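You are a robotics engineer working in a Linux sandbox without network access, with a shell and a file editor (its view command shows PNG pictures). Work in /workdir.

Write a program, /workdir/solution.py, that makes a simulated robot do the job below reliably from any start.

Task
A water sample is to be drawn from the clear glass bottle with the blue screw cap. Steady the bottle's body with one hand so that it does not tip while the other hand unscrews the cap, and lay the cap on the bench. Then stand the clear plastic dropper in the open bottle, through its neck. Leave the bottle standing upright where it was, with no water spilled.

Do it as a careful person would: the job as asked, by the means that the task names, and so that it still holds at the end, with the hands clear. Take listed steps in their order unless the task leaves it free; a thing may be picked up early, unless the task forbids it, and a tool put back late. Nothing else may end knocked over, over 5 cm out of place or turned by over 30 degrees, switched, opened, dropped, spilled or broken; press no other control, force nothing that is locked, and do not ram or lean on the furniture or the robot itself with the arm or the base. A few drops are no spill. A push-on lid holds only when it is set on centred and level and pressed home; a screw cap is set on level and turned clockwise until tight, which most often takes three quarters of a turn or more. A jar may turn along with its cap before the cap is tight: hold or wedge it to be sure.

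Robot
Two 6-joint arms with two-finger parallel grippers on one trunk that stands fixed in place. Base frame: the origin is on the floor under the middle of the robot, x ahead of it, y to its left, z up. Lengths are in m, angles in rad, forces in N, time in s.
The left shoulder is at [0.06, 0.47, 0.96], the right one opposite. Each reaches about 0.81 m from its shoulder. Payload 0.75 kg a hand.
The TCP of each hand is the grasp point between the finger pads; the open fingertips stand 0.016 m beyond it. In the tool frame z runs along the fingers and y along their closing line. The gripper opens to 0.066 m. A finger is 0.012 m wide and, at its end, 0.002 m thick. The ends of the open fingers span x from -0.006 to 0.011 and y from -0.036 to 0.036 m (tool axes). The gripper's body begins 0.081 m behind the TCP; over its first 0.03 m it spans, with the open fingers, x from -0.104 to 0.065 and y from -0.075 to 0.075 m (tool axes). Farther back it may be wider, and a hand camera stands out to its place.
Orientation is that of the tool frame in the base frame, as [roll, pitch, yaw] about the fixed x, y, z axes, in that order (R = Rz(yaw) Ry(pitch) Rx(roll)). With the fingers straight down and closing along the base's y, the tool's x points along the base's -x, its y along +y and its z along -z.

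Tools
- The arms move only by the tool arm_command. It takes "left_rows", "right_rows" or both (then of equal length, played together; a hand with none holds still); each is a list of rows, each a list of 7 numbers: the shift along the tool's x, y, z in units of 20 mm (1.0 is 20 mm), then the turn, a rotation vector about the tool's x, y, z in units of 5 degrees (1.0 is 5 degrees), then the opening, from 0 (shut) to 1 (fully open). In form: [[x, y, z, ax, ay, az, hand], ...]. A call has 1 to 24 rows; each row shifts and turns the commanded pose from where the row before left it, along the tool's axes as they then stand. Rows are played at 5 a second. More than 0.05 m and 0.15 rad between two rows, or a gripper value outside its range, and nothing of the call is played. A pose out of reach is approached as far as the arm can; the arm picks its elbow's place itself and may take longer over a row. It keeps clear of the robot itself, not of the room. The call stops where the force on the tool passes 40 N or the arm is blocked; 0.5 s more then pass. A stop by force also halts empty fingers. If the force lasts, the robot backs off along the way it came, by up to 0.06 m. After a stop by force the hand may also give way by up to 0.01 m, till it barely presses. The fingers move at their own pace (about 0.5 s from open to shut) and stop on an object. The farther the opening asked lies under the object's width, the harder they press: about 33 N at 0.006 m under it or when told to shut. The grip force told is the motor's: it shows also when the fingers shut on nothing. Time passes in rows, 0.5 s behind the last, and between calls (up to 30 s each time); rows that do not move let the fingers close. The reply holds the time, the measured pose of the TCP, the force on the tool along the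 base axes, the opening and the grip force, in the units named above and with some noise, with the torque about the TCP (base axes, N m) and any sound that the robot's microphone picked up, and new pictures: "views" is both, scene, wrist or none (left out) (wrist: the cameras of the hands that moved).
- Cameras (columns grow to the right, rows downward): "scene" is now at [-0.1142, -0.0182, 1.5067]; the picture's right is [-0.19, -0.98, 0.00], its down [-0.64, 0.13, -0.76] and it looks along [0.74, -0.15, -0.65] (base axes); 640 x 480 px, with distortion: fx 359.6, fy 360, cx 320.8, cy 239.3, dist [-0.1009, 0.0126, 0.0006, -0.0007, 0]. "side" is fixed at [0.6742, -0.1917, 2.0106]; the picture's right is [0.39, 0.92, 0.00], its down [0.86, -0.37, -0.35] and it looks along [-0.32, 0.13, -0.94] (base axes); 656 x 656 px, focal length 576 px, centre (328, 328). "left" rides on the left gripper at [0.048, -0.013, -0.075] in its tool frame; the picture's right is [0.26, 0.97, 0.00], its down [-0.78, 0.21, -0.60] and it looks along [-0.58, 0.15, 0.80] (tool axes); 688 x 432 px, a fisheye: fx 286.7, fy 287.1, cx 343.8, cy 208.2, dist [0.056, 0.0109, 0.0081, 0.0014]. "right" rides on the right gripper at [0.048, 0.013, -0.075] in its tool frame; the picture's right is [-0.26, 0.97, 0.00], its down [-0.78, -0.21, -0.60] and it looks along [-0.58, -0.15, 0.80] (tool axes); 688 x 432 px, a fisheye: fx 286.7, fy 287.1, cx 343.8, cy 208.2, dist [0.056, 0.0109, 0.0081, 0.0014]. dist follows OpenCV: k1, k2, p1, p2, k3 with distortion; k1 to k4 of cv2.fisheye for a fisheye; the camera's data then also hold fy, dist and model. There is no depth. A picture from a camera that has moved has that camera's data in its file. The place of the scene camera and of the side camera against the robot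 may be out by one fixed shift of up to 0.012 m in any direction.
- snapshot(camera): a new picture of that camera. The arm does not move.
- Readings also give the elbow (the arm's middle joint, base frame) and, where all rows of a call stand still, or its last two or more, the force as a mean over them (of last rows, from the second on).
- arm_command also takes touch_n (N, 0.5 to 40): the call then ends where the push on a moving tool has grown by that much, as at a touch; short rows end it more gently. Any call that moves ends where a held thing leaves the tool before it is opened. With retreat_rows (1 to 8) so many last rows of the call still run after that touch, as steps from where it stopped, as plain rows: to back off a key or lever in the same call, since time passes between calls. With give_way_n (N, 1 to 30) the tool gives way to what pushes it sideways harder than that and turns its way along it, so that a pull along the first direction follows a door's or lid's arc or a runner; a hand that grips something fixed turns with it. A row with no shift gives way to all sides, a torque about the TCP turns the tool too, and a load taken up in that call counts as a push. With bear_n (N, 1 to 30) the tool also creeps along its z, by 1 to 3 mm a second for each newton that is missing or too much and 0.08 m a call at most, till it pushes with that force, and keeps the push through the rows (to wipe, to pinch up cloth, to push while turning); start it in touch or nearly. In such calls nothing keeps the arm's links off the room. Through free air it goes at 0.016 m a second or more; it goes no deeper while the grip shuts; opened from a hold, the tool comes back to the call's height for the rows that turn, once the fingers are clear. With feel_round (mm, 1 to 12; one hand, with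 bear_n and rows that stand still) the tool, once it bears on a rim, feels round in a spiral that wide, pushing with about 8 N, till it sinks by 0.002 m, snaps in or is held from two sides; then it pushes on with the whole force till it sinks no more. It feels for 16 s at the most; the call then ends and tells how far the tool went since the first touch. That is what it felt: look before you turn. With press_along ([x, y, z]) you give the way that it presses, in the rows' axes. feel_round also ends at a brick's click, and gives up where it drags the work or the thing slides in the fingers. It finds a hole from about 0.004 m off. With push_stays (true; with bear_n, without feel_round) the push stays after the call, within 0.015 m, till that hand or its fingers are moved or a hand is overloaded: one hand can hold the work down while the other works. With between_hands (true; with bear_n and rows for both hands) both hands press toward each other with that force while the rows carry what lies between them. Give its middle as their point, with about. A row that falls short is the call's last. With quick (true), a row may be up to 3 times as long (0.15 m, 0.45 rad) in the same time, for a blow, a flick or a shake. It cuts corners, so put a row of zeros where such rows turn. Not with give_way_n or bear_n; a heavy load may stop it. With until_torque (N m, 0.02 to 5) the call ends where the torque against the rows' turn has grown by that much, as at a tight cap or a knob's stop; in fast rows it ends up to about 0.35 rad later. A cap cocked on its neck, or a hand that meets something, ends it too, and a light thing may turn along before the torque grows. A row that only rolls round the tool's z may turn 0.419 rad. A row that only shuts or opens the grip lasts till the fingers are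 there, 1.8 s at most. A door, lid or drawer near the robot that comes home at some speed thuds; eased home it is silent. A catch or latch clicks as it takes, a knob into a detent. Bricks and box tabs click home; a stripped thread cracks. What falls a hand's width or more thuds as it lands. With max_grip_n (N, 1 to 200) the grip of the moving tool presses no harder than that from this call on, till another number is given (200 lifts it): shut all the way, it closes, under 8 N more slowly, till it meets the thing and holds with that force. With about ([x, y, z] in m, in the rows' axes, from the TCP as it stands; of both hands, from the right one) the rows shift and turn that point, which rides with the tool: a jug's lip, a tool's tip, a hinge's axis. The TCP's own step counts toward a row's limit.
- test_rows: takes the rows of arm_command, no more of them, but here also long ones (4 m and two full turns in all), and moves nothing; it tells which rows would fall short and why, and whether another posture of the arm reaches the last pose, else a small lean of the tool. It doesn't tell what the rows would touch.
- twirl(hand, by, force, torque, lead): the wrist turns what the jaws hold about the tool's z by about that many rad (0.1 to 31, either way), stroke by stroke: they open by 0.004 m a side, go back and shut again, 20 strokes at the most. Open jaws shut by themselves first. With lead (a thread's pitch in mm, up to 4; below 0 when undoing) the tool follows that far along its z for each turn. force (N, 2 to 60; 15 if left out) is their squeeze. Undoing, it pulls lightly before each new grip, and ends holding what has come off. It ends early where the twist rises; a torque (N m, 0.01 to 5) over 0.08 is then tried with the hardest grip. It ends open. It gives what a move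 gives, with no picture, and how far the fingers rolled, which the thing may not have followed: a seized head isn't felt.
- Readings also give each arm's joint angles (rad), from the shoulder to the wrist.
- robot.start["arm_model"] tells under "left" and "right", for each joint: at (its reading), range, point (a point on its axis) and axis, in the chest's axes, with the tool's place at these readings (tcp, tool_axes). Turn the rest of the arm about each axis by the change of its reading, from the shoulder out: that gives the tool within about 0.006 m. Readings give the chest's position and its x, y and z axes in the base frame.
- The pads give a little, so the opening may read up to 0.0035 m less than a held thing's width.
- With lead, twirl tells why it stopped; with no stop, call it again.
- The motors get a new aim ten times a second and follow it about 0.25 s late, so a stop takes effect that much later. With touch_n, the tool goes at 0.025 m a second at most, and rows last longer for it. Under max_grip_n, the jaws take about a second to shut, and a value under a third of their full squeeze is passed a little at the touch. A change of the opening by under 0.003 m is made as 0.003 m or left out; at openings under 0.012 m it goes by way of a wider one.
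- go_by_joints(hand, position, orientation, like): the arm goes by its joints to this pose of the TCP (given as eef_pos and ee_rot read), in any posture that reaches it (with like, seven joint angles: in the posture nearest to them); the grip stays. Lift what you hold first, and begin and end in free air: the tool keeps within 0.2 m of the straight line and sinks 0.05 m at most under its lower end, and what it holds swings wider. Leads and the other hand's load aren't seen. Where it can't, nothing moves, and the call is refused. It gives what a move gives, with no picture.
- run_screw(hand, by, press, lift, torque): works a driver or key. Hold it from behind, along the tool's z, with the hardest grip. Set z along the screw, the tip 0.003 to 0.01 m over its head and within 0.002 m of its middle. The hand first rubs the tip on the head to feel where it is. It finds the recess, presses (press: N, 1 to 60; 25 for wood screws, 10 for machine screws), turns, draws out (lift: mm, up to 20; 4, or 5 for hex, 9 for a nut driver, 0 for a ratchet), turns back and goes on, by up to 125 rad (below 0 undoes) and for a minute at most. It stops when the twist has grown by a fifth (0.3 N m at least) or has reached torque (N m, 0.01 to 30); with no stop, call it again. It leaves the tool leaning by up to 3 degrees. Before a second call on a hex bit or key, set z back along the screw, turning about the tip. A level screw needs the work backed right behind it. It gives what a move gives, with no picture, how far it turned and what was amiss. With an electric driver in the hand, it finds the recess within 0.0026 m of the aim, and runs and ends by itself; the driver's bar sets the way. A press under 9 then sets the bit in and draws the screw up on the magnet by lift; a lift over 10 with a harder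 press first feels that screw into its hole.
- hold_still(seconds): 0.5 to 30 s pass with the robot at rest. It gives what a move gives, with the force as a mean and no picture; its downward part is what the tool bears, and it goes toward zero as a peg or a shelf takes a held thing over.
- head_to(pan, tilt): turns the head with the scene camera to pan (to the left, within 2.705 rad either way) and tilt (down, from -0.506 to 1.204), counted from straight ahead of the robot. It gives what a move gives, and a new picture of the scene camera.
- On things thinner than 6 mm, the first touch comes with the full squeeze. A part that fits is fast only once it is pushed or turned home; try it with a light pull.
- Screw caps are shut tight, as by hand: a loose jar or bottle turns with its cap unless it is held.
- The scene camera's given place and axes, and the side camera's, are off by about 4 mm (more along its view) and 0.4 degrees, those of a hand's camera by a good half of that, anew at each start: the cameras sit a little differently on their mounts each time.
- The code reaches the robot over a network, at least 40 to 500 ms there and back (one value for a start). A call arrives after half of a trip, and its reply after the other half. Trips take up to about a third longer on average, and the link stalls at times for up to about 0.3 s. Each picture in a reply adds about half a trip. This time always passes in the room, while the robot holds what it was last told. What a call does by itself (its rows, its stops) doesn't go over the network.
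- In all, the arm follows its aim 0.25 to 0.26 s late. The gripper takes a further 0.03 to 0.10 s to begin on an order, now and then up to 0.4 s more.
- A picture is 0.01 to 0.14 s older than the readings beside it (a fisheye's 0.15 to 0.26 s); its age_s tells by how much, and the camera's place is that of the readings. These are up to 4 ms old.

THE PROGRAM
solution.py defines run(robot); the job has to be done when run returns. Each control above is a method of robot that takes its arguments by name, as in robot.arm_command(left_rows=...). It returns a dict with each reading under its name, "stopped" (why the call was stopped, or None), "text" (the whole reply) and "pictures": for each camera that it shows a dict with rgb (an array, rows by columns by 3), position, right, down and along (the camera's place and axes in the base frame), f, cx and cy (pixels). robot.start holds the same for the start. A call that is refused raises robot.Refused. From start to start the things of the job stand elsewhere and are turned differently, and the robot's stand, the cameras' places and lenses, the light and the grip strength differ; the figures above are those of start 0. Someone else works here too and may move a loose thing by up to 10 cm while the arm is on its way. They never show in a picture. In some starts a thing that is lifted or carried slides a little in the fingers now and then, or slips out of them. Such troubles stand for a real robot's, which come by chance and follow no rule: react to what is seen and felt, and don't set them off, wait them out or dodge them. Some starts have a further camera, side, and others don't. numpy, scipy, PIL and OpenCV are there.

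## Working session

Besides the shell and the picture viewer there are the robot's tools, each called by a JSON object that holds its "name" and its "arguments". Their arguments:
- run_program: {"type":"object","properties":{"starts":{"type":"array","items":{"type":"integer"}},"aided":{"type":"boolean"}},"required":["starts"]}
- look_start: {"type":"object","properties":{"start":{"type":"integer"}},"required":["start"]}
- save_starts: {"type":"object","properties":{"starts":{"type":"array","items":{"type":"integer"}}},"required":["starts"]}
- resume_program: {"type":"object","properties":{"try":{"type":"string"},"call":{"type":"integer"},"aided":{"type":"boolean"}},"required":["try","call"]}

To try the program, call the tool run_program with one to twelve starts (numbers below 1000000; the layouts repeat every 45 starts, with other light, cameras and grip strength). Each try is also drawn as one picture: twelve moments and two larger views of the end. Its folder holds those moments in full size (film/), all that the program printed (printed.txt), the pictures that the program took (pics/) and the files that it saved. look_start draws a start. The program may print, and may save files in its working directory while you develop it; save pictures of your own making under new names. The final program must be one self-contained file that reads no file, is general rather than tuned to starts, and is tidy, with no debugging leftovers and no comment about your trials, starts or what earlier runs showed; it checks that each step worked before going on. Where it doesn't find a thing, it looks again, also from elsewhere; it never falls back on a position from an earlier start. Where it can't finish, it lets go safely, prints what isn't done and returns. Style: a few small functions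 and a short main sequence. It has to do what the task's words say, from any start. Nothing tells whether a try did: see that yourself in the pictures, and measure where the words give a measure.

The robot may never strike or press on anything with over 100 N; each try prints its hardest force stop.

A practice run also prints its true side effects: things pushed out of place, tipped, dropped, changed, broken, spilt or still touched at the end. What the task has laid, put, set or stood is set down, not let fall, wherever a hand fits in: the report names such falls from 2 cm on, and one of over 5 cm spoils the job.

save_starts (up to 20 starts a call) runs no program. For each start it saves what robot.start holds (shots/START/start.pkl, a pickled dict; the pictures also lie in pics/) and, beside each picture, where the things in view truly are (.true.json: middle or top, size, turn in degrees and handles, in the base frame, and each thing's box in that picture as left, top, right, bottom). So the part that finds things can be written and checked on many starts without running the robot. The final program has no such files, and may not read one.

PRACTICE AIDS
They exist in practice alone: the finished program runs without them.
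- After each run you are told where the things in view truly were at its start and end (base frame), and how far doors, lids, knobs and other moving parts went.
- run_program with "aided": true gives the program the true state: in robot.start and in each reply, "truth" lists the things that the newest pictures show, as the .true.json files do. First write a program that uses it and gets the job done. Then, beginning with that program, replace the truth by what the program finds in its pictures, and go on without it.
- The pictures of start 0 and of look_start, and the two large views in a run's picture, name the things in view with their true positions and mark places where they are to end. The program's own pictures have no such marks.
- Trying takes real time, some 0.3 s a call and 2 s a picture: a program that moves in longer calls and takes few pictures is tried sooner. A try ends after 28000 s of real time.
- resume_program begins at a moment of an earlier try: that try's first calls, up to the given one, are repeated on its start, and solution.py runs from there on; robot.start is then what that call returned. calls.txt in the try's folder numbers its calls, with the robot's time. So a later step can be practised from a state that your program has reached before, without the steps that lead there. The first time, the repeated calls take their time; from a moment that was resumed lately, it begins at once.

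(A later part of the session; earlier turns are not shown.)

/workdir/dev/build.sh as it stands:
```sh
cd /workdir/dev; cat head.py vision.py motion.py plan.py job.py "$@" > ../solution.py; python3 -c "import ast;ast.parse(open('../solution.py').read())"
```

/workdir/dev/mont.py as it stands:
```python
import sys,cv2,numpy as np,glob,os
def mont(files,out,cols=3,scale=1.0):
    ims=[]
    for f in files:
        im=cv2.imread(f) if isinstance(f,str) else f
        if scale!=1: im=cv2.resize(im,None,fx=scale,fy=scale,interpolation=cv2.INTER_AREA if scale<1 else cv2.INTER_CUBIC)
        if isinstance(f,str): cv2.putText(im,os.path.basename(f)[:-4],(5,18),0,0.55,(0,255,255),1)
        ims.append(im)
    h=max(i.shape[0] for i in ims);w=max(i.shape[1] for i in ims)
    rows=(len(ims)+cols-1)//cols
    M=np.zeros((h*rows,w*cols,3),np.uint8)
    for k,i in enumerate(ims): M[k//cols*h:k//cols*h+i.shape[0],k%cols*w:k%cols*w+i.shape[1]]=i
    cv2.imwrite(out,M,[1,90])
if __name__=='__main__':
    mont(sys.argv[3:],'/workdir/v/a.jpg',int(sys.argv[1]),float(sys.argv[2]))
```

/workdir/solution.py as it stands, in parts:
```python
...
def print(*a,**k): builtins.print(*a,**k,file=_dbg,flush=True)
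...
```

{"name": "run_program", "arguments": {"starts": [130,2045,2043,2047,2032,2012], "aided": true}}

```text
start 130: the program ran to its end; ended at 546 s after 314 calls; force stops 0; side effects: none; picture: runs/033_start130/film.png
truly, at the start (base frame, m): lab bottle middle [0.526, -0.109, 0.978], turned 4.0 degrees; dropper middle [0.443, 0.061, 0.917], turned 103.0 degrees; bench scale tare button middle [0.534, 0.495, 0.929], slid to -0.0 (shut 0.0, open 0.002); sampling spoon middle [0.586, 0.374, 0.914], turned 5.0 degrees; bench scale middle [0.62, 0.55, 0.919], turned -90.0 degrees; nail brush middle [0.58, 0.28, 0.927], turned 0.0 degrees; soil core middle [0.562, 0.742, 0.939], turned -91.0 degrees; cap middle [0.526, -0.109, 1.039], turned 4.0 degrees
truly, at the end (base frame, m): lab bottle middle [0.543, -0.099, 0.978], turned 3.0 degrees; dropper middle [0.542, -0.1, 0.992], turned -140.0 degrees; sampling spoon middle [0.586, 0.374, 0.914], turned 5.0 degrees; bench scale middle [0.62, 0.55, 0.919], turned -90.0 degrees; nail brush middle [0.58, 0.28, 0.927], turned 0.0 degrees; soil core middle [0.562, 0.742, 0.939], turned -91.0 degrees
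truly, parts that move: bench scale tare button slides from 0 (shut) to 2 (open) mm: -0 at the start, -0 to -0 on the way, -0 at the end

start 2045: the program ran to its end; ended at 605 s after 338 calls; force stops 0; side effects: none; picture: runs/033_start2045/film.png
truly, at the start (base frame, m): lab bottle middle [0.57, 0.13, 0.978], turned 138.0 degrees; dropper middle [0.471, -0.015, 0.917], turned 36.0 degrees; bench scale tare button middle [0.534, 0.595, 0.929], slid to -0.0 (shut 0.0, open 0.002); nail brush middle [0.58, 0.38, 0.927], turned 0.0 degrees; sampling spoon middle [0.586, 0.474, 0.914], turned 5.0 degrees; sponge middle [0.57, 0.28, 0.926]; bench scale middle [0.62, 0.65, 0.919], turned -90.0 degrees; cap middle [0.57, 0.13, 1.039], turned 138.0 degrees
truly, at the end (base frame, m): lab bottle middle [0.572, 0.125, 0.978], turned 133.0 degrees; dropper middle [0.572, 0.125, 0.991], turned -73.0 degrees; cap middle [0.471, 0.323, 0.923], turned 152.0 degrees; bench scale tare button middle [0.534, 0.595, 0.929], slid to -0.0 (shut 0.0, open 0.002); nail brush middle [0.58, 0.38, 0.927], turned 0.0 degrees; sampling spoon middle [0.586, 0.474, 0.914], turned 5.0 degrees; sponge middle [0.57, 0.28, 0.926]; bench scale middle [0.62, 0.65, 0.919], turned -90.0 degrees
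truly, parts that move: bench scale tare button slides from 0 (shut) to 2 (open) mm: -0 at the start, -0 to -0 on the way, -0 at the end

start 2043: the program ran to its end; ended at 617 s after 332 calls; force stops 0; side effects: none; picture: runs/033_start2043/film.png
truly, at the start (base frame, m): lab bottle middle [0.635, 0.044, 0.978], turned -59.0 degrees; dropper middle [0.315, 0.034, 0.917], turned 101.0 degrees; nail brush middle [0.63, 0.43, 0.927], turned 0.0 degrees; bench scale tare button middle [0.584, 0.645, 0.929], slid to -0.0 (shut 0.0, open 0.002); sponge middle [0.62, 0.33, 0.926]; sampling spoon middle [0.636, 0.524, 0.914], turned 5.0 degrees
truly, at the end (base frame, m): lab bottle middle [0.638, 0.039, 0.978], turned -50.0 degrees; dropper middle [0.636, 0.032, 0.992], turned -136.0 degrees; cap middle [0.481, 0.277, 0.923], turned -38.0 degrees; nail brush middle [0.63, 0.43, 0.927], turned 0.0 degrees; bench scale tare button middle [0.584, 0.645, 0.929], slid to -0.0 (shut 0.0, open 0.002); sponge middle [0.62, 0.33, 0.926]; sampling spoon middle [0.636, 0.524, 0.914], turned 5.0 degrees
truly, parts that move: bench scale tare button slides from 0 (shut) to 2 (open) mm: -0 at the start, -0 to -0 on the way, -0 at the end

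start 2047: the program ran to its end; ended at 388 s after 243 calls; force stops 0; side effects: none; picture: runs/033_start2047/film.png
truly, at the start (base frame, m): lab bottle middle [0.56, 0.094, 0.978], turned -41.0 degrees; dropper middle [0.351, 0.085, 0.917], turned 22.0 degrees; bench scale tare button middle [0.534, 0.595, 0.929], slid to -0.0 (shut 0.0, open 0.002); nail brush middle [0.58, 0.38, 0.927], turned 0.0 degrees; sampling spoon middle [0.586, 0.474, 0.914], turned 5.0 degrees; sponge middle [0.57, 0.28, 0.926]; bench scale middle [0.62, 0.65, 0.919], turned -90.0 degrees
truly, at the end (base frame, m): lab bottle middle [0.557, 0.097, 0.978], turned -38.0 degrees; dropper middle [0.557, 0.094, 0.993], turned 133.0 degrees; bench scale tare button middle [0.534, 0.595, 0.929], slid to -0.0 (shut 0.0, open 0.002); nail brush middle [0.58, 0.38, 0.927], turned 0.0 degrees; sampling spoon middle [0.586, 0.474, 0.914], turned 5.0 degrees; sponge middle [0.57, 0.28, 0.926]; bench scale middle [0.62, 0.65, 0.919], turned -90.0 degrees; cap middle [0.478, -0.14, 0.923], turned 57.0 degrees
truly, parts that move: bench scale tare button slides from 0 (shut) to 2 (open) mm: -0 at the start, -0 to -0 on the way, -0 at the end

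start 2032: the program ran to its end; ended at 389 s after 240 calls; force stops 0; side effects: none; picture: runs/033_start2032/film.png
truly, at the start (base frame, m): lab bottle middle [0.403, 0.007, 0.978], turned -27.0 degrees; dropper middle [0.295, -0.122, 0.917], turned 11.0 degrees; bench scale tare button middle [0.534, 0.395, 0.929], slid to -0.0 (shut 0.0, open 0.002); soil core middle [0.562, 0.642, 0.939], turned -91.0 degrees; bench scale middle [0.62, 0.45, 0.919], turned -90.0 degrees; soil core middle [0.562, 0.72, 0.939], turned -98.0 degrees; soil core middle [0.638, 0.642, 0.939], turned -70.0 degrees; sampling spoon middle [0.586, 0.274, 0.914], turned 5.0 degrees
truly, at the end (base frame, m): lab bottle middle [0.405, 0.008, 0.978], turned -14.0 degrees; dropper middle [0.406, 0.01, 0.993], turned -137.0 degrees; bench scale tare button middle [0.534, 0.395, 0.929], slid to -0.0 (shut 0.0, open 0.002); soil core middle [0.562, 0.642, 0.939], turned -91.0 degrees; bench scale middle [0.62, 0.45, 0.919], turned -90.0 degrees; cap middle [0.461, 0.15, 0.923], turned 7.0 degrees; soil core middle [0.562, 0.72, 0.939], turned -98.0 degrees; sampling spoon middle [0.586, 0.274, 0.914], turned 5.0 degrees
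truly, parts that move: bench scale tare button slides from 0 (shut) to 2 (open) mm: -0 at the start, -0 to -0 on the way, -0 at the end

start 2012: the program ran to its end; ended at 574 s after 350 calls; force stops 0; side effects: none; picture: runs/033_start2012/film.png
truly, at the start (base frame, m): lab bottle middle [0.582, -0.066, 0.978], turned -94.0 degrees; dropper middle [0.409, -0.034, 0.917], turned -113.0 degrees; bench scale tare button middle [0.584, 0.445, 0.929], slid to -0.0 (shut 0.0, open 0.002); bench scale middle [0.67, 0.5, 0.919], turned -90.0 degrees; soil core middle [0.612, 0.692, 0.939], turned -91.0 degrees
truly, at the end (base frame, m): lab bottle middle [0.587, -0.063, 0.978], turned -78.0 degrees; dropper middle [0.586, -0.063, 0.992], turned 83.0 degrees; bench scale tare button middle [0.584, 0.445, 0.929], slid to -0.0 (shut 0.0, open 0.002); cap middle [0.538, -0.268, 0.923], turned 49.0 degrees
truly, parts that move: bench scale tare button slides from 0 (shut) to 2 (open) mm: -0 at the start, -0 to -0 on the way, -0 at the end
```

```bash
cd /workdir/runs; grep -H -E "Trouble|Not done|STOP" 033_*/dbg.txt | cut -c1-190; echo; grep -n -E "~~ lab bottle|bottle \[|locate|Trouble" 033_start130/dbg.txt | cut -c1-170 | sed -n '1,8p'; echo ...; grep -n -E "~~ lab bottle|bottle \[|locate|Trouble" 033_start130/dbg.txt | cut -c1-170 | tail -32
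```

```text
033_start130/dbg.txt:[123] STOP arm_command stopped in row 6 (right hand): the held thing left the tool; the commanded pose is now the
033_start130/dbg.txt:Trouble: what the right hand held has slipped out.
033_start130/dbg.txt:[293] STOP arm_command stopped in row 5 (right hand): the held thing left the tool; the commanded pose is now the
033_start130/dbg.txt:Trouble: what the right hand held has slipped out.
033_start2012/dbg.txt:[19] STOP arm_command stopped in row 7 (right hand): the held thing left the tool; the commanded pose is now the
033_start2012/dbg.txt:Trouble: what the right hand held has slipped out.
033_start2012/dbg.txt:[39] STOP arm_command stopped in row 7 (right hand): the held thing left the tool; the commanded pose is now the
033_start2012/dbg.txt:Trouble: what the right hand held has slipped out.
033_start2032/dbg.txt:[17] STOP arm_command stopped in row 6 (right hand): the held thing left the tool; the commanded pose is now the
033_start2032/dbg.txt:Trouble: what the right hand held has slipped out.
033_start2032/dbg.txt:[91] STOP arm_command stopped in row 6 (right hand): the held thing left the tool; the commanded pose is now the
033_start2032/dbg.txt:Trouble: what the right hand held has slipped out.
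033_start2043/dbg.txt:[20] STOP arm_command stopped in row 7 (left hand): the held thing left the tool; the commanded pose is now the 
033_start2043/dbg.txt:Trouble: what the left hand held has slipped out.
033_start2043/dbg.txt:Trouble: the dropper is not where it was seen.
033_start2045/dbg.txt:Trouble: the bottle slid in the fingers.
033_start2045/dbg.txt:[150] STOP arm_command stopped in row 5 (left hand): the held thing left the tool; the commanded pose is now the 
033_start2045/dbg.txt:Trouble: what the left hand held has slipped out.
033_start2045/dbg.txt:Trouble: the dropper is not in the hand.
033_start2047/dbg.txt:Trouble: the bottle slid in the fingers.

1:   locate 0.76 [ 0.548 -0.106  1.038]
7:   locate 0.74 [ 0.53  -0.105  1.037]
8:[4]   bottle [ 0.53  -0.105  1.039] mount [ 3.837  0.46  -1.862] shift 2.0 twist [ 0.9  0.6 -1.4] lab bottle [0.526, -0.109, 0.978] yaw 4.0 tilt 0;
10:   locate 0.61 [ 0.537 -0.097  1.038]
11:[7]   bottle [ 0.537 -0.097  1.039] mount [ 3.118  0.469 -1.624] shift 3.5 twist [ 1.4  0.8 -1. ] lab bottle [0.526, -0.109, 0.978] yaw 4.0 tilt 0;
13:   locate 0.67 [ 0.523 -0.105  1.04 ]
14:[10]   bottle [ 0.536 -0.097  1.039] mount [ 3.118  0.469 -1.624] shift 3.5 twist [0.3 1.1 0.4] lab bottle [0.526, -0.109, 0.978] yaw 4.0 tilt 0;
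18:[16]      ~~ lab bottle [0.526, -0.111, 0.983] -> [0.525, -0.11, 0.996] 4.0 1
...
118:Trouble: what the right hand held has slipped out.
124:   locate 0.54 [ 0.461 -0.14   1.039]
127:   locate 0.75 [ 0.437 -0.141  1.038]
128:[130]   bottle [ 0.437 -0.141  1.039] mount [ 3.118  0.469 -1.624] shift 1.0 twist [ 0.9  1.7 -1.8] lab bottle [0.443, -0.141, 0.978] yaw 7.0 tilt 0;
134:[141]      ~~ lab bottle [0.443, -0.142, 0.978] -> [0.444, -0.143, 0.988] 6.0 1
136:[143]      ~~ lab bottle [0.444, -0.142, 0.995] -> [0.467, -0.128, 0.996] 6.0 1
138:[144]      ~~ lab bottle [0.467, -0.128, 0.996] -> [0.493, -0.12, 0.995] 5.0 1
140:[145]      ~~ lab bottle [0.493, -0.12, 0.995] -> [0.519, -0.108, 0.996] 4.0 1
142:[146]      ~~ lab bottle [0.519, -0.108, 0.996] -> [0.541, -0.095, 0.996] 4.0 1
145:CARRIED [ 0.54  -0.097  1.039] lab bottle [0.546, -0.097, 0.978] yaw 3.0 tilt 1;
151:   locate 0.38 [ 0.57  -0.095  1.037]
152:   locate 0.38 [ 0.57  -0.095  1.037]
211:   locate 0.86 [ 0.547 -0.099  1.039]
215:   locate 0.41 [ 0.548 -0.099  1.037]
219:   locate 0.86 [ 0.548 -0.099  1.038]
225:      TIP [-7.  0. 22.] BULB [  2.   2. 151.] dropper [0.545, -0.096, 1.145] yaw -171.0 tilt 86; lab bottle [0.547, -0.097, 0.978] yaw 3.0 tilt 0;
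227:      TIP [ -7.  -3. -51.] BULB [ 2. -1. 78.] dropper [0.545, -0.099, 1.072] yaw -166.0 tilt 86; lab bottle [0.547, -0.097, 0.978] yaw 3.0 tilt 0;
228:   locate 0.45 [ 0.548 -0.097  1.039]
232:      TIP [ -7.  -3. -51.] BULB [ 2. -1. 78.] dropper [0.545, -0.099, 1.072] yaw -166.0 tilt 86; lab bottle [0.547, -0.097, 0.978] yaw 3.0 tilt 0;
243:   locate 0.66 [ 0.547 -0.095  1.036]
244:[273]   bottle [ 0.547 -0.095  1.039] mount [ 3.941  0.496 -2.404] shift 4.0 twist [ 0.8  1.6 -1.6] lab bottle [0.547, -0.097, 0.978] yaw 3.0 tilt 0;
249:   locate 0.36 [ 0.571 -0.095  1.037]
252:   locate 0.64 [ 0.547 -0.095  1.041]
253:[281]   bottle [ 0.547 -0.095  1.039] mount [ 3.399  0.627 -2.471] shift 2.0 twist [ 0.9  1.  -1.4] lab bottle [0.547, -0.097, 0.978] yaw 3.0 tilt 0;
259:[292]      ~~ lab bottle [0.548, -0.1, 0.981] -> [0.549, -0.099, 0.995] 4.0 1
262:[293]      ~~ lab bottle [0.549, -0.099, 0.995] -> [0.543, -0.099, 0.978] 3.0 0
265:Trouble: what the right hand held has slipped out.
271:   locate 0.32 [ 0.566 -0.097  1.038]
274:   locate 0.67 [ 0.542 -0.095  1.039]
275:[300]   bottle [ 0.542 -0.095  1.039] mount [ 2.823  0.436 -1.719] shift 2.0 twist [ 1.3  1.3 -1.4] lab bottle [0.543, -0.099, 0.978] yaw 3.0 tilt 0;
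281:CARRIED [ 0.544 -0.095  1.039] lab bottle [0.543, -0.099, 0.978] yaw 3.0 tilt 0;
287:   locate 0.33 [ 0.568 -0.097  1.036]
```

```bash
cd /workdir/dev; sh build.sh; diff ../solution.py solution_48of48.py; grep -n -E "open\(|pickle|truth|dbg|imwrite|imread" ../solution.py; awk 'length>120' ../solution.py | wc -l; python - <<'E'
import ast,re
s=open('/workdir/solution.py').read(); t=ast.parse(s)
names={n.name for n in ast.walk(t) if isinstance(n,(ast.FunctionDef,ast.ClassDef))}|{n.id for n in ast.walk(t) if isinstance(n,ast.Name) and n.id.isupper()}
print('used once:',[n for n in names if len(re.findall(r'\b'+n+r'\b',s))<2])
E
```

```text
959c959
<             slid = abs(arm.reading("width") - width) > 0.0006 or arm.pose()[0][2] > z + 0.024
---
>             slid = abs(arm.reading("width") - width) > 0.0006 or arm.pose()[0][2] > z + 0.026
981c981
<         if place is not None and self.bottle_off(place) > 0.018:
---
>         if place is not None and self.bottle_off(place) > 0.025:
1243c1243
<         for _ in range(10):
---
>         for _ in range(8):
0
used once: []
```

{"name": "run_program", "arguments": {"starts": [3000,3001,3002,3003,3004,3005,3006,3007,3008,3009,3010,3011]}}

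```text
start 3000: the program ran to its end; ended at 427 s after 250 calls; force stops 0; side effects: none; picture: runs/034_start3000/film.png
truly, at the start (base frame, m): lab bottle middle [0.504, -0.019, 0.978], turned -173.0 degrees; dropper middle [0.352, 0.007, 0.917], turned -171.0 degrees; bench scale tare button middle [0.534, 0.395, 0.929], slid to -0.0 (shut 0.0, open 0.002); soil core middle [0.562, 0.642, 0.939], turned -91.0 degrees; bench scale middle [0.62, 0.45, 0.919], turned -90.0 degrees; soil core middle [0.562, 0.72, 0.939], turned -98.0 degrees; soil core middle [0.638, 0.642, 0.939], turned -70.0 degrees; sampling spoon middle [0.586, 0.274, 0.914], turned 5.0 degrees
truly, at the end (base frame, m): lab bottle middle [0.511, -0.018, 0.978], turned -171.0 degrees; dropper middle [0.511, -0.017, 0.992], turned -170.0 degrees; bench scale tare button middle [0.534, 0.395, 0.929], slid to -0.0 (shut 0.0, open 0.002); soil core middle [0.562, 0.642, 0.939], turned -91.0 degrees; cap middle [0.46, -0.213, 0.923], turned -72.0 degrees; bench scale middle [0.62, 0.45, 0.919], turned -90.0 degrees; soil core middle [0.562, 0.72, 0.939], turned -98.0 degrees; sampling spoon middle [0.586, 0.274, 0.914], turned 5.0 degrees; soil core middle [0.638, 0.642, 0.939], turned -70.0 degrees
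truly, parts that move: bench scale tare button slides from 0 (shut) to 2 (open) mm: -0 at the start, -0 to -0 on the way, -0 at the end
Trouble: the bottle slid in the fingers.

start 3001: the program ran to its end; ended at 320 s after 199 calls; force stops 0; side effects: none; picture: runs/034_start3001/film.png
truly, at the start (base frame, m): lab bottle middle [0.586, -0.1, 0.978], turned 11.0 degrees; dropper middle [0.359, 0.072, 0.917], turned 96.0 degrees; bench scale tare button middle [0.584, 0.545, 0.929], slid to -0.0 (shut 0.0, open 0.002); nail brush middle [0.63, 0.33, 0.927], turned 0.0 degrees; sampling spoon middle [0.636, 0.424, 0.914], turned 5.0 degrees
truly, at the end (base frame, m): lab bottle middle [0.589, -0.099, 0.978], turned 10.0 degrees; dropper middle [0.584, -0.097, 0.992], turned -73.0 degrees; cap middle [0.449, 0.28, 0.923], turned 60.0 degrees; bench scale tare button middle [0.584, 0.545, 0.929], slid to -0.0 (shut 0.0, open 0.002); nail brush middle [0.63, 0.33, 0.927], turned 0.0 degrees; sampling spoon middle [0.636, 0.424, 0.914], turned 5.0 degrees
truly, parts that move: bench scale tare button slides from 0 (shut) to 2 (open) mm: -0 at the start, -0 to -0 on the way, -0 at the end

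start 3002: the program ran to its end; ended at 596 s after 292 calls; force stops 0; side effects: none; picture: runs/034_start3002/film.png
truly, at the start (base frame, m): lab bottle middle [0.582, -0.066, 0.978], turned -94.0 degrees; dropper middle [0.409, -0.034, 0.917], turned -113.0 degrees; bench scale tare button middle [0.584, 0.445, 0.929], slid to -0.0 (shut 0.0, open 0.002); bench scale middle [0.67, 0.5, 0.919], turned -90.0 degrees; soil core middle [0.612, 0.692, 0.939], turned -91.0 degrees
truly, at the end (base frame, m): lab bottle middle [0.592, -0.058, 0.978], turned -94.0 degrees; dropper middle [0.586, -0.059, 0.992], turned 61.0 degrees; cap middle [0.544, -0.268, 0.923], turned 42.0 degrees; soil core middle [0.612, 0.692, 0.939], turned -91.0 degrees; bench scale middle [0.67, 0.5, 0.919], turned -90.0 degrees
truly, parts that move: bench scale tare button slides from 0 (shut) to 2 (open) mm: -0 at the start, -0 to -0 on the way, -0 at the end
Trouble: the dropper is not where it was seen.

start 3003: the program ran to its end; ended at 332 s after 195 calls; force stops 0; side effects: none; picture: runs/034_start3003/film.png
truly, at the start (base frame, m): lab bottle middle [0.45, 0.081, 0.978], turned -81.0 degrees; dropper middle [0.292, -0.006, 0.917], turned 68.0 degrees; bench scale tare button middle [0.534, 0.445, 0.929], slid to -0.0 (shut 0.0, open 0.002); bench scale middle [0.62, 0.5, 0.919], turned -90.0 degrees; soil core middle [0.562, 0.692, 0.939], turned -91.0 degrees; sampling spoon middle [0.586, 0.324, 0.914], turned 5.0 degrees; cap middle [0.45, 0.081, 1.039], turned -81.0 degrees; nail brush middle [0.58, 0.23, 0.927], turned 0.0 degrees
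truly, at the end (base frame, m): lab bottle middle [0.452, 0.086, 0.978], turned -81.0 degrees; dropper middle [0.446, 0.082, 0.992], turned -8.0 degrees; bench scale tare button middle [0.534, 0.445, 0.929], slid to -0.0 (shut 0.0, open 0.002); cap middle [0.477, 0.225, 0.923], turned -47.0 degrees; bench scale middle [0.62, 0.5, 0.919], turned -90.0 degrees; soil core middle [0.562, 0.692, 0.939], turned -91.0 degrees; sampling spoon middle [0.586, 0.324, 0.914], turned 5.0 degrees; nail brush middle [0.58, 0.23, 0.927], turned 0.0 degrees
truly, parts that move: bench scale tare button slides from 0 (shut) to 2 (open) mm: -0 at the start, -0 to -0 on the way, -0 at the end

start 3004: the program ran to its end; ended at 525 s after 315 calls; force stops 0; side effects: none; picture: runs/034_start3004/film.png
truly, at the start (base frame, m): lab bottle middle [0.575, -0.163, 0.978], turned -9.0 degrees; dropper middle [0.357, -0.111, 0.917], turned -110.0 degrees; bench scale tare button middle [0.534, 0.395, 0.929], slid to -0.0 (shut 0.0, open 0.002); soil core middle [0.562, 0.642, 0.939], turned -91.0 degrees; bench scale middle [0.62, 0.45, 0.919], turned -90.0 degrees; soil core middle [0.562, 0.72, 0.939], turned -98.0 degrees; cap middle [0.575, -0.163, 1.039], turned -9.0 degrees; soil core middle [0.638, 0.642, 0.939], turned -70.0 degrees; sampling spoon middle [0.586, 0.274, 0.914], turned 5.0 degrees
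truly, at the end (base frame, m): lab bottle middle [0.579, -0.154, 0.978], turned -9.0 degrees; dropper middle [0.574, -0.158, 0.992], turned 72.0 degrees; bench scale tare button middle [0.534, 0.395, 0.929], slid to -0.0 (shut 0.0, open 0.002); cap middle [0.443, 0.211, 0.923], turned 45.0 degrees; soil core middle [0.562, 0.642, 0.939], turned -91.0 degrees; bench scale middle [0.62, 0.45, 0.919], turned -90.0 degrees; sampling spoon middle [0.586, 0.274, 0.914], turned 5.0 degrees; soil core middle [0.638, 0.642, 0.939], turned -70.0 degrees
truly, parts that move: bench scale tare button slides from 0 (shut) to 2 (open) mm: -0 at the start, -0 to -0 on the way, -0 at the end
Trouble: the bottle slid in the fingers.
Trouble: the dropper is not in the hand.

start 3005: the program ran to its end; ended at 362 s after 199 calls; force stops 0; side effects: none; picture: runs/034_start3005/film.png
truly, at the start (base frame, m): lab bottle middle [0.497, -0.065, 0.978], turned 105.0 degrees; dropper middle [0.359, -0.119, 0.917], turned 34.0 degrees; bench scale tare button middle [0.534, 0.495, 0.929], slid to -0.0 (shut 0.0, open 0.002); sampling spoon middle [0.586, 0.374, 0.914], turned 5.0 degrees; bench scale middle [0.62, 0.55, 0.919], turned -90.0 degrees; nail brush middle [0.58, 0.28, 0.927], turned 0.0 degrees; soil core middle [0.562, 0.742, 0.939], turned -91.0 degrees
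truly, at the end (base frame, m): lab bottle middle [0.496, -0.06, 0.978], turned 107.0 degrees; dropper middle [0.491, -0.064, 0.992], turned -25.0 degrees; bench scale tare button middle [0.534, 0.495, 0.929], slid to -0.0 (shut 0.0, open 0.002); cap middle [0.443, 0.182, 0.923], turned 157.0 degrees; sampling spoon middle [0.586, 0.374, 0.914], turned 5.0 degrees; nail brush middle [0.58, 0.28, 0.927], turned 0.0 degrees; bench scale middle [0.62, 0.55, 0.919], turned -90.0 degrees; soil core middle [0.562, 0.742, 0.939], turned -91.0 degrees
truly, parts that move: bench scale tare button slides from 0 (shut) to 2 (open) mm: -0 at the start, -0 to -0 on the way, -0 at the end

start 3006: the program ran to its end; ended at 465 s after 268 calls; force stops 0; side effects: none; picture: runs/034_start3006/film.png
truly, at the start (base frame, m): lab bottle middle [0.647, 0.224, 0.978], turned -115.0 degrees; dropper middle [0.412, 0.057, 0.917], turned 44.0 degrees; cap middle [0.647, 0.224, 1.039], turned -115.0 degrees
truly, at the end (base frame, m): lab bottle middle [0.648, 0.218, 0.978], turned -118.0 degrees; dropper middle [0.649, 0.217, 0.993], turned -154.0 degrees; cap middle [0.518, 0.374, 0.923], turned -96.0 degrees; sponge middle [0.62, 0.43, 0.926]; nail brush middle [0.63, 0.53, 0.927], turned 0.0 degrees
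truly, parts that move: bench scale tare button slides from 0 (shut) to 2 (open) mm: -0 at the start, -0 to -0 on the way, -0 at the end
Trouble: the dropper is not in the hand.

start 3007: the program ran to its end; ended at 303 s after 193 calls; force stops 0; side effects: none; picture: runs/034_start3007/film.png
truly, at the start (base frame, m): lab bottle middle [0.484, -0.036, 0.978], turned -56.0 degrees; dropper middle [0.361, -0.137, 0.917], turned -86.0 degrees; bench scale tare button middle [0.534, 0.395, 0.929], slid to -0.0 (shut 0.0, open 0.002); soil core middle [0.562, 0.642, 0.939], turned -91.0 degrees; bench scale middle [0.62, 0.45, 0.919], turned -90.0 degrees; soil core middle [0.562, 0.72, 0.939], turned -98.0 degrees; soil core middle [0.638, 0.642, 0.939], turned -70.0 degrees; sampling spoon middle [0.586, 0.274, 0.914], turned 5.0 degrees
truly, at the end (base frame, m): lab bottle middle [0.486, -0.036, 0.978], turned -56.0 degrees; dropper middle [0.485, -0.041, 0.992], turned 23.0 degrees; bench scale tare button middle [0.534, 0.395, 0.929], slid to -0.0 (shut 0.0, open 0.002); cap middle [0.435, 0.2, 0.923], turned -13.0 degrees; soil core middle [0.562, 0.642, 0.939], turned -91.0 degrees; bench scale middle [0.62, 0.45, 0.919], turned -90.0 degrees; soil core middle [0.562, 0.72, 0.939], turned -98.0 degrees; soil core middle [0.638, 0.642, 0.939], turned -70.0 degrees; sampling spoon middle [0.586, 0.274, 0.914], turned 5.0 degrees
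truly, parts that move: bench scale tare button slides from 0 (shut) to 2 (open) mm: -0 at the start, -0 to -0 on the way, -0 at the end

start 3008: the program ran to its end; ended at 606 s after 297 calls; force stops 0; side effects: none; picture: runs/034_start3008/film.png
truly, at the start (base frame, m): lab bottle middle [0.636, 0.154, 0.978], turned -97.0 degrees; dropper middle [0.482, 0.01, 0.917], turned -139.0 degrees; bench scale tare button middle [0.534, 0.595, 0.929], slid to -0.0 (shut 0.0, open 0.002); nail brush middle [0.58, 0.38, 0.927], turned 0.0 degrees; sampling spoon middle [0.586, 0.474, 0.914], turned 5.0 degrees; sponge middle [0.57, 0.28, 0.926]; bench scale middle [0.62, 0.65, 0.919], turned -90.0 degrees
truly, at the end (base frame, m): lab bottle middle [0.642, 0.151, 0.978], turned -98.0 degrees; dropper middle [0.638, 0.15, 0.993], turned 105.0 degrees; bench scale tare button middle [0.534, 0.595, 0.929], slid to -0.0 (shut 0.0, open 0.002); nail brush middle [0.58, 0.38, 0.927], turned 0.0 degrees; sampling spoon middle [0.586, 0.474, 0.914], turned 5.0 degrees; sponge middle [0.57, 0.28, 0.926]; bench scale middle [0.62, 0.65, 0.919], turned -90.0 degrees
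truly, parts that move: bench scale tare button slides from 0 (shut) to 2 (open) mm: -0 at the start, -0 to -0 on the way, -0 at the end
Trouble: the dropper is not where it was seen.

start 3009: the program ran to its end; ended at 472 s after 266 calls; force stops 0; side effects: none; picture: runs/034_start3009/film.png
truly, at the start (base frame, m): lab bottle middle [0.59, 0.116, 0.978], turned 169.0 degrees; dropper middle [0.458, 0.042, 0.917], turned -162.0 degrees; sponge middle [0.62, 0.43, 0.926]; nail brush middle [0.63, 0.53, 0.927], turned 0.0 degrees
truly, at the end (base frame, m): lab bottle middle [0.602, 0.11, 0.978], turned 167.0 degrees; dropper middle [0.597, 0.109, 0.992], turned 40.0 degrees; cap middle [0.521, 0.273, 0.923], turned -176.0 degrees; sponge middle [0.62, 0.43, 0.926]; nail brush middle [0.63, 0.53, 0.927], turned 0.0 degrees
Trouble: the dropper is not where it was seen.

start 3010: the program ran to its end; ended at 460 s after 269 calls; force stops 0; side effects: none; picture: runs/034_start3010/film.png
truly, at the start (base frame, m): lab bottle middle [0.526, -0.109, 0.978], turned 4.0 degrees; dropper middle [0.443, 0.061, 0.917], turned 103.0 degrees; bench scale tare button middle [0.534, 0.495, 0.929], slid to -0.0 (shut 0.0, open 0.002); sampling spoon middle [0.586, 0.374, 0.914], turned 5.0 degrees; bench scale middle [0.62, 0.55, 0.919], turned -90.0 degrees; nail brush middle [0.58, 0.28, 0.927], turned 0.0 degrees; soil core middle [0.562, 0.742, 0.939], turned -91.0 degrees; cap middle [0.526, -0.109, 1.039], turned 4.0 degrees
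truly, at the end (base frame, m): lab bottle middle [0.534, -0.102, 0.978], turned 0.0 degrees; dropper middle [0.531, -0.102, 0.992], turned -128.0 degrees; bench scale tare button middle [0.534, 0.495, 0.929], slid to -0.0 (shut 0.0, open 0.002); sampling spoon middle [0.586, 0.374, 0.914], turned 5.0 degrees; bench scale middle [0.62, 0.55, 0.919], turned -90.0 degrees; nail brush middle [0.58, 0.28, 0.927], turned 0.0 degrees; soil core middle [0.562, 0.742, 0.939], turned -91.0 degrees
truly, parts that move: bench scale tare button slides from 0 (shut) to 2 (open) mm: -0 at the start, -0 to -0 on the way, -0 at the end
Trouble: what the right hand held has slipped out.

start 3011: the program ran to its end; ended at 635 s after 384 calls; force stops 0; side effects: none; picture: runs/034_start3011/film.png
truly, at the start (base frame, m): lab bottle middle [0.598, -0.116, 0.978], turned 169.0 degrees; dropper middle [0.336, 0.046, 0.917], turned -27.0 degrees; bench scale tare button middle [0.534, 0.395, 0.929], slid to -0.0 (shut 0.0, open 0.002); soil core middle [0.562, 0.642, 0.939], turned -91.0 degrees; bench scale middle [0.62, 0.45, 0.919], turned -90.0 degrees; soil core middle [0.562, 0.72, 0.939], turned -98.0 degrees; soil core middle [0.638, 0.642, 0.939], turned -70.0 degrees; sampling spoon middle [0.586, 0.274, 0.914], turned 5.0 degrees
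truly, at the end (base frame, m): lab bottle middle [0.601, -0.118, 0.978], turned 178.0 degrees; dropper middle [0.602, -0.119, 0.992], turned -166.0 degrees; bench scale tare button middle [0.534, 0.395, 0.929], slid to -0.0 (shut 0.0, open 0.002); cap middle [0.425, 0.203, 0.923], turned -143.0 degrees; soil core middle [0.562, 0.642, 0.939], turned -91.0 degrees; bench scale middle [0.62, 0.45, 0.919], turned -90.0 degrees; soil core middle [0.562, 0.72, 0.939], turned -98.0 degrees; soil core middle [0.638, 0.642, 0.939], turned -70.0 degrees; sampling spoon middle [0.586, 0.274, 0.914], turned 5.0 degrees
truly, parts that move: bench scale tare button slides from 0 (shut) to 2 (open) mm: -0 at the start, -0 to -0 on the way, -0 at the end
Trouble: the bottle slid in the fingers.
Trouble: the bottle slid in the fingers.
Trouble: the bottle slid in the fingers.
Trouble: what the right hand held has slipped out.
Trouble: the bottle slid in the fingers.
Trouble: the dropper is not where it was seen.
Trouble: the dropper is not where it was seen.
```

{"name": "run_program", "arguments": {"starts": [3012,3013,3014,3015,3016,3017,3018,3019,3020,3021,3022,3023]}}

```text
start 3012: the program ran to its end; ended at 438 s after 260 calls; force stops 0; side effects: none; picture: runs/035_start3012/film.png
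truly, at the start (base frame, m): lab bottle middle [0.511, -0.028, 0.978], turned 37.0 degrees; dropper middle [0.38, -0.169, 0.917], turned -125.0 degrees; bench scale tare button middle [0.534, 0.395, 0.929], slid to -0.0 (shut 0.0, open 0.002); soil core middle [0.562, 0.642, 0.939], turned -91.0 degrees; bench scale middle [0.62, 0.45, 0.919], turned -90.0 degrees; soil core middle [0.562, 0.72, 0.939], turned -98.0 degrees; soil core middle [0.638, 0.642, 0.939], turned -70.0 degrees; sampling spoon middle [0.586, 0.274, 0.914], turned 5.0 degrees
truly, at the end (base frame, m): lab bottle middle [0.514, -0.024, 0.978], turned 34.0 degrees; dropper middle [0.508, -0.028, 0.992], turned 36.0 degrees; bench scale tare button middle [0.534, 0.395, 0.929], slid to -0.0 (shut 0.0, open 0.002); soil core middle [0.562, 0.642, 0.939], turned -91.0 degrees; cap middle [0.449, 0.187, 0.923], turned 80.0 degrees; bench scale middle [0.62, 0.45, 0.919], turned -90.0 degrees; soil core middle [0.562, 0.72, 0.939], turned -98.0 degrees; soil core middle [0.638, 0.642, 0.939], turned -70.0 degrees; sampling spoon middle [0.586, 0.274, 0.914], turned 5.0 degrees
truly, parts that move: bench scale tare button slides from 0 (shut) to 2 (open) mm: -0 at the start, -0 to -0 on the way, -0 at the end
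Trouble: the dropper is not in the hand.

start 3013: the program ran to its end; ended at 411 s after 204 calls; force stops 0; side effects: none; picture: runs/035_start3013/film.png
truly, at the start (base frame, m): lab bottle middle [0.56, -0.074, 0.978], turned -86.0 degrees; dropper middle [0.357, 0.02, 0.917], turned 121.0 degrees; bench scale tare button middle [0.534, 0.445, 0.929], slid to -0.0 (shut 0.0, open 0.002); bench scale middle [0.62, 0.5, 0.919], turned -90.0 degrees; soil core middle [0.562, 0.692, 0.939], turned -91.0 degrees; sampling spoon middle [0.586, 0.324, 0.914], turned 5.0 degrees; nail brush middle [0.58, 0.23, 0.927], turned 0.0 degrees
truly, at the end (base frame, m): lab bottle middle [0.561, -0.067, 0.978], turned -86.0 degrees; dropper middle [0.557, -0.07, 0.992], turned 27.0 degrees; bench scale tare button middle [0.534, 0.445, 0.929], slid to -0.0 (shut 0.0, open 0.002); cap middle [0.439, 0.238, 0.923], turned -37.0 degrees; bench scale middle [0.62, 0.5, 0.919], turned -90.0 degrees; soil core middle [0.562, 0.692, 0.939], turned -91.0 degrees; sampling spoon middle [0.586, 0.324, 0.914], turned 5.0 degrees; nail brush middle [0.58, 0.23, 0.927], turned 0.0 degrees
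truly, parts that move: bench scale tare button slides from 0 (shut) to 2 (open) mm: -0 at the start, -0 to -0 on the way, -0 at the end

start 3014: the program ran to its end; ended at 426 s after 251 calls; force stops 0; side effects: none; picture: runs/035_start3014/film.png
truly, at the start (base frame, m): lab bottle middle [0.568, 0.113, 0.978], turned 166.0 degrees; dropper middle [0.455, 0.151, 0.917], turned 120.0 degrees; bench scale tare button middle [0.534, 0.545, 0.929], slid to -0.0 (shut 0.0, open 0.002); nail brush middle [0.58, 0.33, 0.927], turned 0.0 degrees; sampling spoon middle [0.586, 0.424, 0.914], turned 5.0 degrees; bench scale middle [0.62, 0.6, 0.919], turned -90.0 degrees; sponge middle [0.57, 0.23, 0.926]
truly, at the end (base frame, m): lab bottle middle [0.571, 0.114, 0.978], turned 166.0 degrees; dropper middle [0.566, 0.12, 0.992], turned 11.0 degrees; bench scale tare button middle [0.534, 0.545, 0.929], slid to -0.0 (shut 0.0, open 0.002); nail brush middle [0.58, 0.33, 0.927], turned 0.0 degrees; sampling spoon middle [0.586, 0.424, 0.914], turned 5.0 degrees; bench scale middle [0.62, 0.6, 0.919], turned -90.0 degrees; sponge middle [0.57, 0.23, 0.926]
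truly, parts that move: bench scale tare button slides from 0 (shut) to 2 (open) mm: -0 at the start, -0 to -0 on the way, -0 at the end

start 3015: the program ran to its end; ended at 554 s after 342 calls; force stops 0; side effects: none; picture: runs/035_start3015/film.png
truly, at the start (base frame, m): lab bottle middle [0.563, -0.11, 0.978], turned 121.0 degrees; dropper middle [0.458, -0.015, 0.917], turned 115.0 degrees; bench scale tare button middle [0.534, 0.495, 0.929], slid to -0.0 (shut 0.0, open 0.002); sampling spoon middle [0.586, 0.374, 0.914], turned 5.0 degrees; bench scale middle [0.62, 0.55, 0.919], turned -90.0 degrees; nail brush middle [0.58, 0.28, 0.927], turned 0.0 degrees; soil core middle [0.562, 0.742, 0.939], turned -91.0 degrees
truly, at the end (base frame, m): lab bottle middle [0.568, -0.103, 0.978], turned 121.0 degrees; dropper middle [0.567, -0.101, 0.993], turned -113.0 degrees; bench scale tare button middle [0.534, 0.495, 0.929], slid to -0.0 (shut 0.0, open 0.002); sampling spoon middle [0.586, 0.374, 0.914], turned 5.0 degrees; bench scale middle [0.62, 0.55, 0.919], turned -90.0 degrees; nail brush middle [0.58, 0.28, 0.927], turned 0.0 degrees
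truly, parts that move: bench scale tare button slides from 0 (shut) to 2 (open) mm: -0 at the start, -0 to -0 on the way, -0 at the end
Trouble: the bottle slid in the fingers.
Trouble: the bottle slid in the fingers.
Trouble: the bottle slid in the fingers.

start 3016: the program ran to its end; ended at 325 s after 201 calls; force stops 0; side effects: none; picture: runs/035_start3016/film.png
truly, at the start (base frame, m): lab bottle middle [0.506, 0.038, 0.978], turned 149.0 degrees; dropper middle [0.416, -0.122, 0.917], turned 160.0 degrees; bench scale tare button middle [0.534, 0.495, 0.929], slid to -0.0 (shut 0.0, open 0.002); sampling spoon middle [0.586, 0.374, 0.914], turned 5.0 degrees; bench scale middle [0.62, 0.55, 0.919], turned -90.0 degrees; nail brush middle [0.58, 0.28, 0.927], turned 0.0 degrees
truly, at the end (base frame, m): lab bottle middle [0.511, 0.035, 0.978], turned 148.0 degrees; dropper middle [0.513, 0.033, 0.993], turned 161.0 degrees; bench scale tare button middle [0.534, 0.495, 0.929], slid to -0.0 (shut 0.0, open 0.002); cap middle [0.447, 0.226, 0.923], turned -168.0 degrees; sampling spoon middle [0.586, 0.374, 0.914], turned 5.0 degrees; bench scale middle [0.62, 0.55, 0.919], turned -90.0 degrees; nail brush middle [0.58, 0.28, 0.927], turned 0.0 degrees
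truly, parts that move: bench scale tare button slides from 0 (shut) to 2 (open) mm: -0 at the start, -0 to -0 on the way, -0 at the end

start 3017: the program ran to its end; ended at 477 s after 238 calls; force stops 0; side effects: none; picture: runs/035_start3017/film.png
truly, at the start (base frame, m): lab bottle middle [0.569, -0.119, 0.978], turned 94.0 degrees; dropper middle [0.499, -0.015, 0.917], turned 24.0 degrees; bench scale tare button middle [0.534, 0.395, 0.929], slid to -0.0 (shut 0.0, open 0.002); soil core middle [0.562, 0.642, 0.939], turned -91.0 degrees; bench scale middle [0.62, 0.45, 0.919], turned -90.0 degrees; soil core middle [0.562, 0.72, 0.939], turned -98.0 degrees; soil core middle [0.638, 0.642, 0.939], turned -70.0 degrees; sampling spoon middle [0.586, 0.274, 0.914], turned 5.0 degrees
truly, at the end (base frame, m): lab bottle middle [0.574, -0.113, 0.978], turned 98.0 degrees; dropper middle [0.577, -0.115, 0.993], turned -148.0 degrees; bench scale tare button middle [0.534, 0.395, 0.929], slid to -0.0 (shut 0.0, open 0.002); cap middle [0.511, -0.296, 0.923], turned -133.0 degrees; soil core middle [0.562, 0.642, 0.939], turned -91.0 degrees; bench scale middle [0.62, 0.45, 0.919], turned -90.0 degrees; soil core middle [0.562, 0.72, 0.939], turned -98.0 degrees; soil core middle [0.638, 0.642, 0.939], turned -70.0 degrees; sampling spoon middle [0.586, 0.274, 0.914], turned 5.0 degrees
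truly, parts that move: bench scale tare button slides from 0 (shut) to 2 (open) mm: -0 at the start, -0 to -0 on the way, -0 at the end

start 3018: the program ran to its end; ended at 371 s after 189 calls; force stops 0; side effects: none; picture: runs/035_start3018/film.png
truly, at the start (base frame, m): lab bottle middle [0.442, -0.071, 0.978], turned -7.0 degrees; dropper middle [0.324, -0.253, 0.917], turned 37.0 degrees; bench scale tare button middle [0.534, 0.445, 0.929], slid to -0.0 (shut 0.0, open 0.002); bench scale middle [0.62, 0.5, 0.919], turned -90.0 degrees; soil core middle [0.562, 0.692, 0.939], turned -91.0 degrees; sampling spoon middle [0.586, 0.324, 0.914], turned 5.0 degrees; nail brush middle [0.58, 0.23, 0.927], turned 0.0 degrees; cap middle [0.442, -0.071, 1.039], turned -7.0 degrees
truly, at the end (base frame, m): lab bottle middle [0.443, -0.075, 0.978], turned -7.0 degrees; dropper middle [0.442, -0.081, 0.992], turned 165.0 degrees; bench scale tare button middle [0.534, 0.445, 0.929], slid to -0.0 (shut 0.0, open 0.002); bench scale middle [0.62, 0.5, 0.919], turned -90.0 degrees; soil core middle [0.562, 0.692, 0.939], turned -91.0 degrees; cap middle [0.492, -0.184, 0.923], turned 114.0 degrees; sampling spoon middle [0.586, 0.324, 0.914], turned 5.0 degrees; nail brush middle [0.58, 0.23, 0.927], turned 0.0 degrees
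truly, parts that move: bench scale tare button slides from 0 (shut) to 2 (open) mm: -0 at the start, -0 to -0 on the way, -0 at the end

start 3019: the program ran to its end; ended at 416 s after 251 calls; force stops 0; side effects: none; picture: runs/035_start3019/film.png
truly, at the start (base frame, m): lab bottle middle [0.474, 0.109, 0.978], turned 106.0 degrees; dropper middle [0.415, 0.014, 0.917], turned 180.0 degrees; bench scale tare button middle [0.534, 0.595, 0.929], slid to -0.0 (shut 0.0, open 0.002); nail brush middle [0.58, 0.38, 0.927], turned 0.0 degrees; sampling spoon middle [0.586, 0.474, 0.914], turned 5.0 degrees; sponge middle [0.57, 0.28, 0.926]; cap middle [0.474, 0.109, 1.039], turned 106.0 degrees; bench scale middle [0.62, 0.65, 0.919], turned -90.0 degrees
truly, at the end (base frame, m): lab bottle middle [0.476, 0.097, 0.978], turned 105.0 degrees; dropper middle [0.477, 0.099, 0.992], turned -152.0 degrees; cap middle [0.406, 0.278, 0.923], turned 128.0 degrees; bench scale tare button middle [0.534, 0.595, 0.929], slid to -0.0 (shut 0.0, open 0.002); nail brush middle [0.58, 0.38, 0.927], turned 0.0 degrees; sampling spoon middle [0.586, 0.474, 0.914], turned 5.0 degrees; sponge middle [0.57, 0.28, 0.926]; bench scale middle [0.62, 0.65, 0.919], turned -90.0 degrees
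truly, parts that move: bench scale tare button slides from 0 (shut) to 2 (open) mm: -0 at the start, -0 to -0 on the way, -0 at the end

start 3020: the program ran to its end; ended at 429 s after 262 calls; force stops 0; side effects: none; picture: runs/035_start3020/film.png
truly, at the start (base frame, m): lab bottle middle [0.581, -0.107, 0.978], turned -24.0 degrees; dropper middle [0.428, 0.096, 0.917], turned 117.0 degrees; bench scale tare button middle [0.534, 0.495, 0.929], slid to -0.0 (shut 0.0, open 0.002); sampling spoon middle [0.586, 0.374, 0.914], turned 5.0 degrees; bench scale middle [0.62, 0.55, 0.919], turned -90.0 degrees; nail brush middle [0.58, 0.28, 0.927], turned 0.0 degrees; soil core middle [0.562, 0.742, 0.939], turned -91.0 degrees
truly, at the end (base frame, m): lab bottle middle [0.588, -0.101, 0.978], turned -23.0 degrees; dropper middle [0.586, -0.107, 0.992], turned 121.0 degrees; bench scale tare button middle [0.534, 0.495, 0.929], slid to -0.0 (shut 0.0, open 0.002); sampling spoon middle [0.586, 0.374, 0.914], turned 5.0 degrees; bench scale middle [0.62, 0.55, 0.919], turned -90.0 degrees; nail brush middle [0.58, 0.28, 0.927], turned 0.0 degrees; soil core middle [0.562, 0.742, 0.939], turned -91.0 degrees
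truly, parts that move: bench scale tare button slides from 0 (shut) to 2 (open) mm: -0 at the start, -0 to -0 on the way, -0 at the end

start 3021: the program ran to its end; ended at 445 s after 236 calls; force stops 0; side effects: none; picture: runs/035_start3021/film.png
truly, at the start (base frame, m): lab bottle middle [0.494, -0.036, 0.978], turned -178.0 degrees; dropper middle [0.373, -0.026, 0.917], turned -66.0 degrees; bench scale tare button middle [0.534, 0.545, 0.929], slid to -0.0 (shut 0.0, open 0.002); nail brush middle [0.58, 0.33, 0.927], turned 0.0 degrees; sampling spoon middle [0.586, 0.424, 0.914], turned 5.0 degrees; bench scale middle [0.62, 0.6, 0.919], turned -90.0 degrees; sponge middle [0.57, 0.23, 0.926]
truly, at the end (base frame, m): lab bottle middle [0.498, -0.031, 0.978], turned -176.0 degrees; dropper middle [0.493, -0.03, 0.992], turned 13.0 degrees; cap middle [0.392, 0.252, 0.923], turned -138.0 degrees; bench scale tare button middle [0.534, 0.545, 0.929], slid to -0.0 (shut 0.0, open 0.002); nail brush middle [0.58, 0.33, 0.927], turned 0.0 degrees; sampling spoon middle [0.586, 0.424, 0.914], turned 5.0 degrees; bench scale middle [0.62, 0.6, 0.919], turned -90.0 degrees; sponge middle [0.57, 0.23, 0.926]
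truly, parts that move: bench scale tare button slides from 0 (shut) to 2 (open) mm: -0 at the start, -0 to -0 on the way, -0 at the end
Trouble: the dropper is not in the hand.

start 3022: the program ran to its end; ended at 371 s after 208 calls; force stops 0; side effects: none; picture: runs/035_start3022/film.png
truly, at the start (base frame, m): lab bottle middle [0.403, 0.007, 0.978], turned -27.0 degrees; dropper middle [0.295, -0.122, 0.917], turned 11.0 degrees; bench scale tare button middle [0.534, 0.395, 0.929], slid to -0.0 (shut 0.0, open 0.002); soil core middle [0.562, 0.642, 0.939], turned -91.0 degrees; bench scale middle [0.62, 0.45, 0.919], turned -90.0 degrees; soil core middle [0.562, 0.72, 0.939], turned -98.0 degrees; soil core middle [0.638, 0.642, 0.939], turned -70.0 degrees; sampling spoon middle [0.586, 0.274, 0.914], turned 5.0 degrees
truly, at the end (base frame, m): lab bottle middle [0.405, 0.013, 0.978], turned -30.0 degrees; dropper middle [0.403, 0.012, 0.993], turned 28.0 degrees; bench scale tare button middle [0.534, 0.395, 0.929], slid to -0.0 (shut 0.0, open 0.002); cap middle [0.382, 0.221, 0.923], turned 6.0 degrees; soil core middle [0.562, 0.642, 0.939], turned -91.0 degrees; bench scale middle [0.62, 0.45, 0.919], turned -90.0 degrees; soil core middle [0.562, 0.72, 0.939], turned -98.0 degrees; sampling spoon middle [0.586, 0.274, 0.914], turned 5.0 degrees; soil core middle [0.638, 0.642, 0.939], turned -70.0 degrees
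truly, parts that move: bench scale tare button slides from 0 (shut) to 2 (open) mm: -0 at the start, -0 to -0 on the way, -0 at the end
Trouble: the dropper is not where it was seen.

start 3023: the program ran to its end; ended at 527 s after 304 calls; force stops 0; side effects: none; picture: runs/035_start3023/film.png
truly, at the start (base frame, m): lab bottle middle [0.521, 0.074, 0.978], turned 135.0 degrees; dropper middle [0.376, 0.081, 0.917], turned 50.0 degrees; bench scale tare button middle [0.584, 0.495, 0.929], slid to -0.0 (shut 0.0, open 0.002); nail brush middle [0.63, 0.28, 0.927], turned 0.0 degrees; sampling spoon middle [0.636, 0.374, 0.914], turned 5.0 degrees; bench scale middle [0.67, 0.55, 0.919], turned -90.0 degrees
truly, at the end (base frame, m): lab bottle middle [0.524, 0.066, 0.978], turned 141.0 degrees; dropper middle [0.518, 0.07, 0.992], turned -50.0 degrees; bench scale tare button middle [0.584, 0.495, 0.929], slid to -0.0 (shut 0.0, open 0.002); cap middle [0.513, -0.207, 0.923], turned -112.0 degrees; nail brush middle [0.63, 0.28, 0.927], turned 0.0 degrees; sampling spoon middle [0.636, 0.374, 0.914], turned 5.0 degrees
truly, parts that move: bench scale tare button slides from 0 (shut) to 2 (open) mm: -0 at the start, -0 to -0 on the way, -0 at the end
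Trouble: the bottle slid in the fingers.
Trouble: the bottle slid in the fingers.
Trouble: the bottle slid in the fingers.
```

```bash
cd /workdir/dev; python mont.py 3 0.75 $(for s in 034_start3008 034_start3010 035_start3014 035_start3015 035_start3020 034_start3011; do ls ../runs/$s/film/* | tail -1; done)
```

```text
(no output)
```

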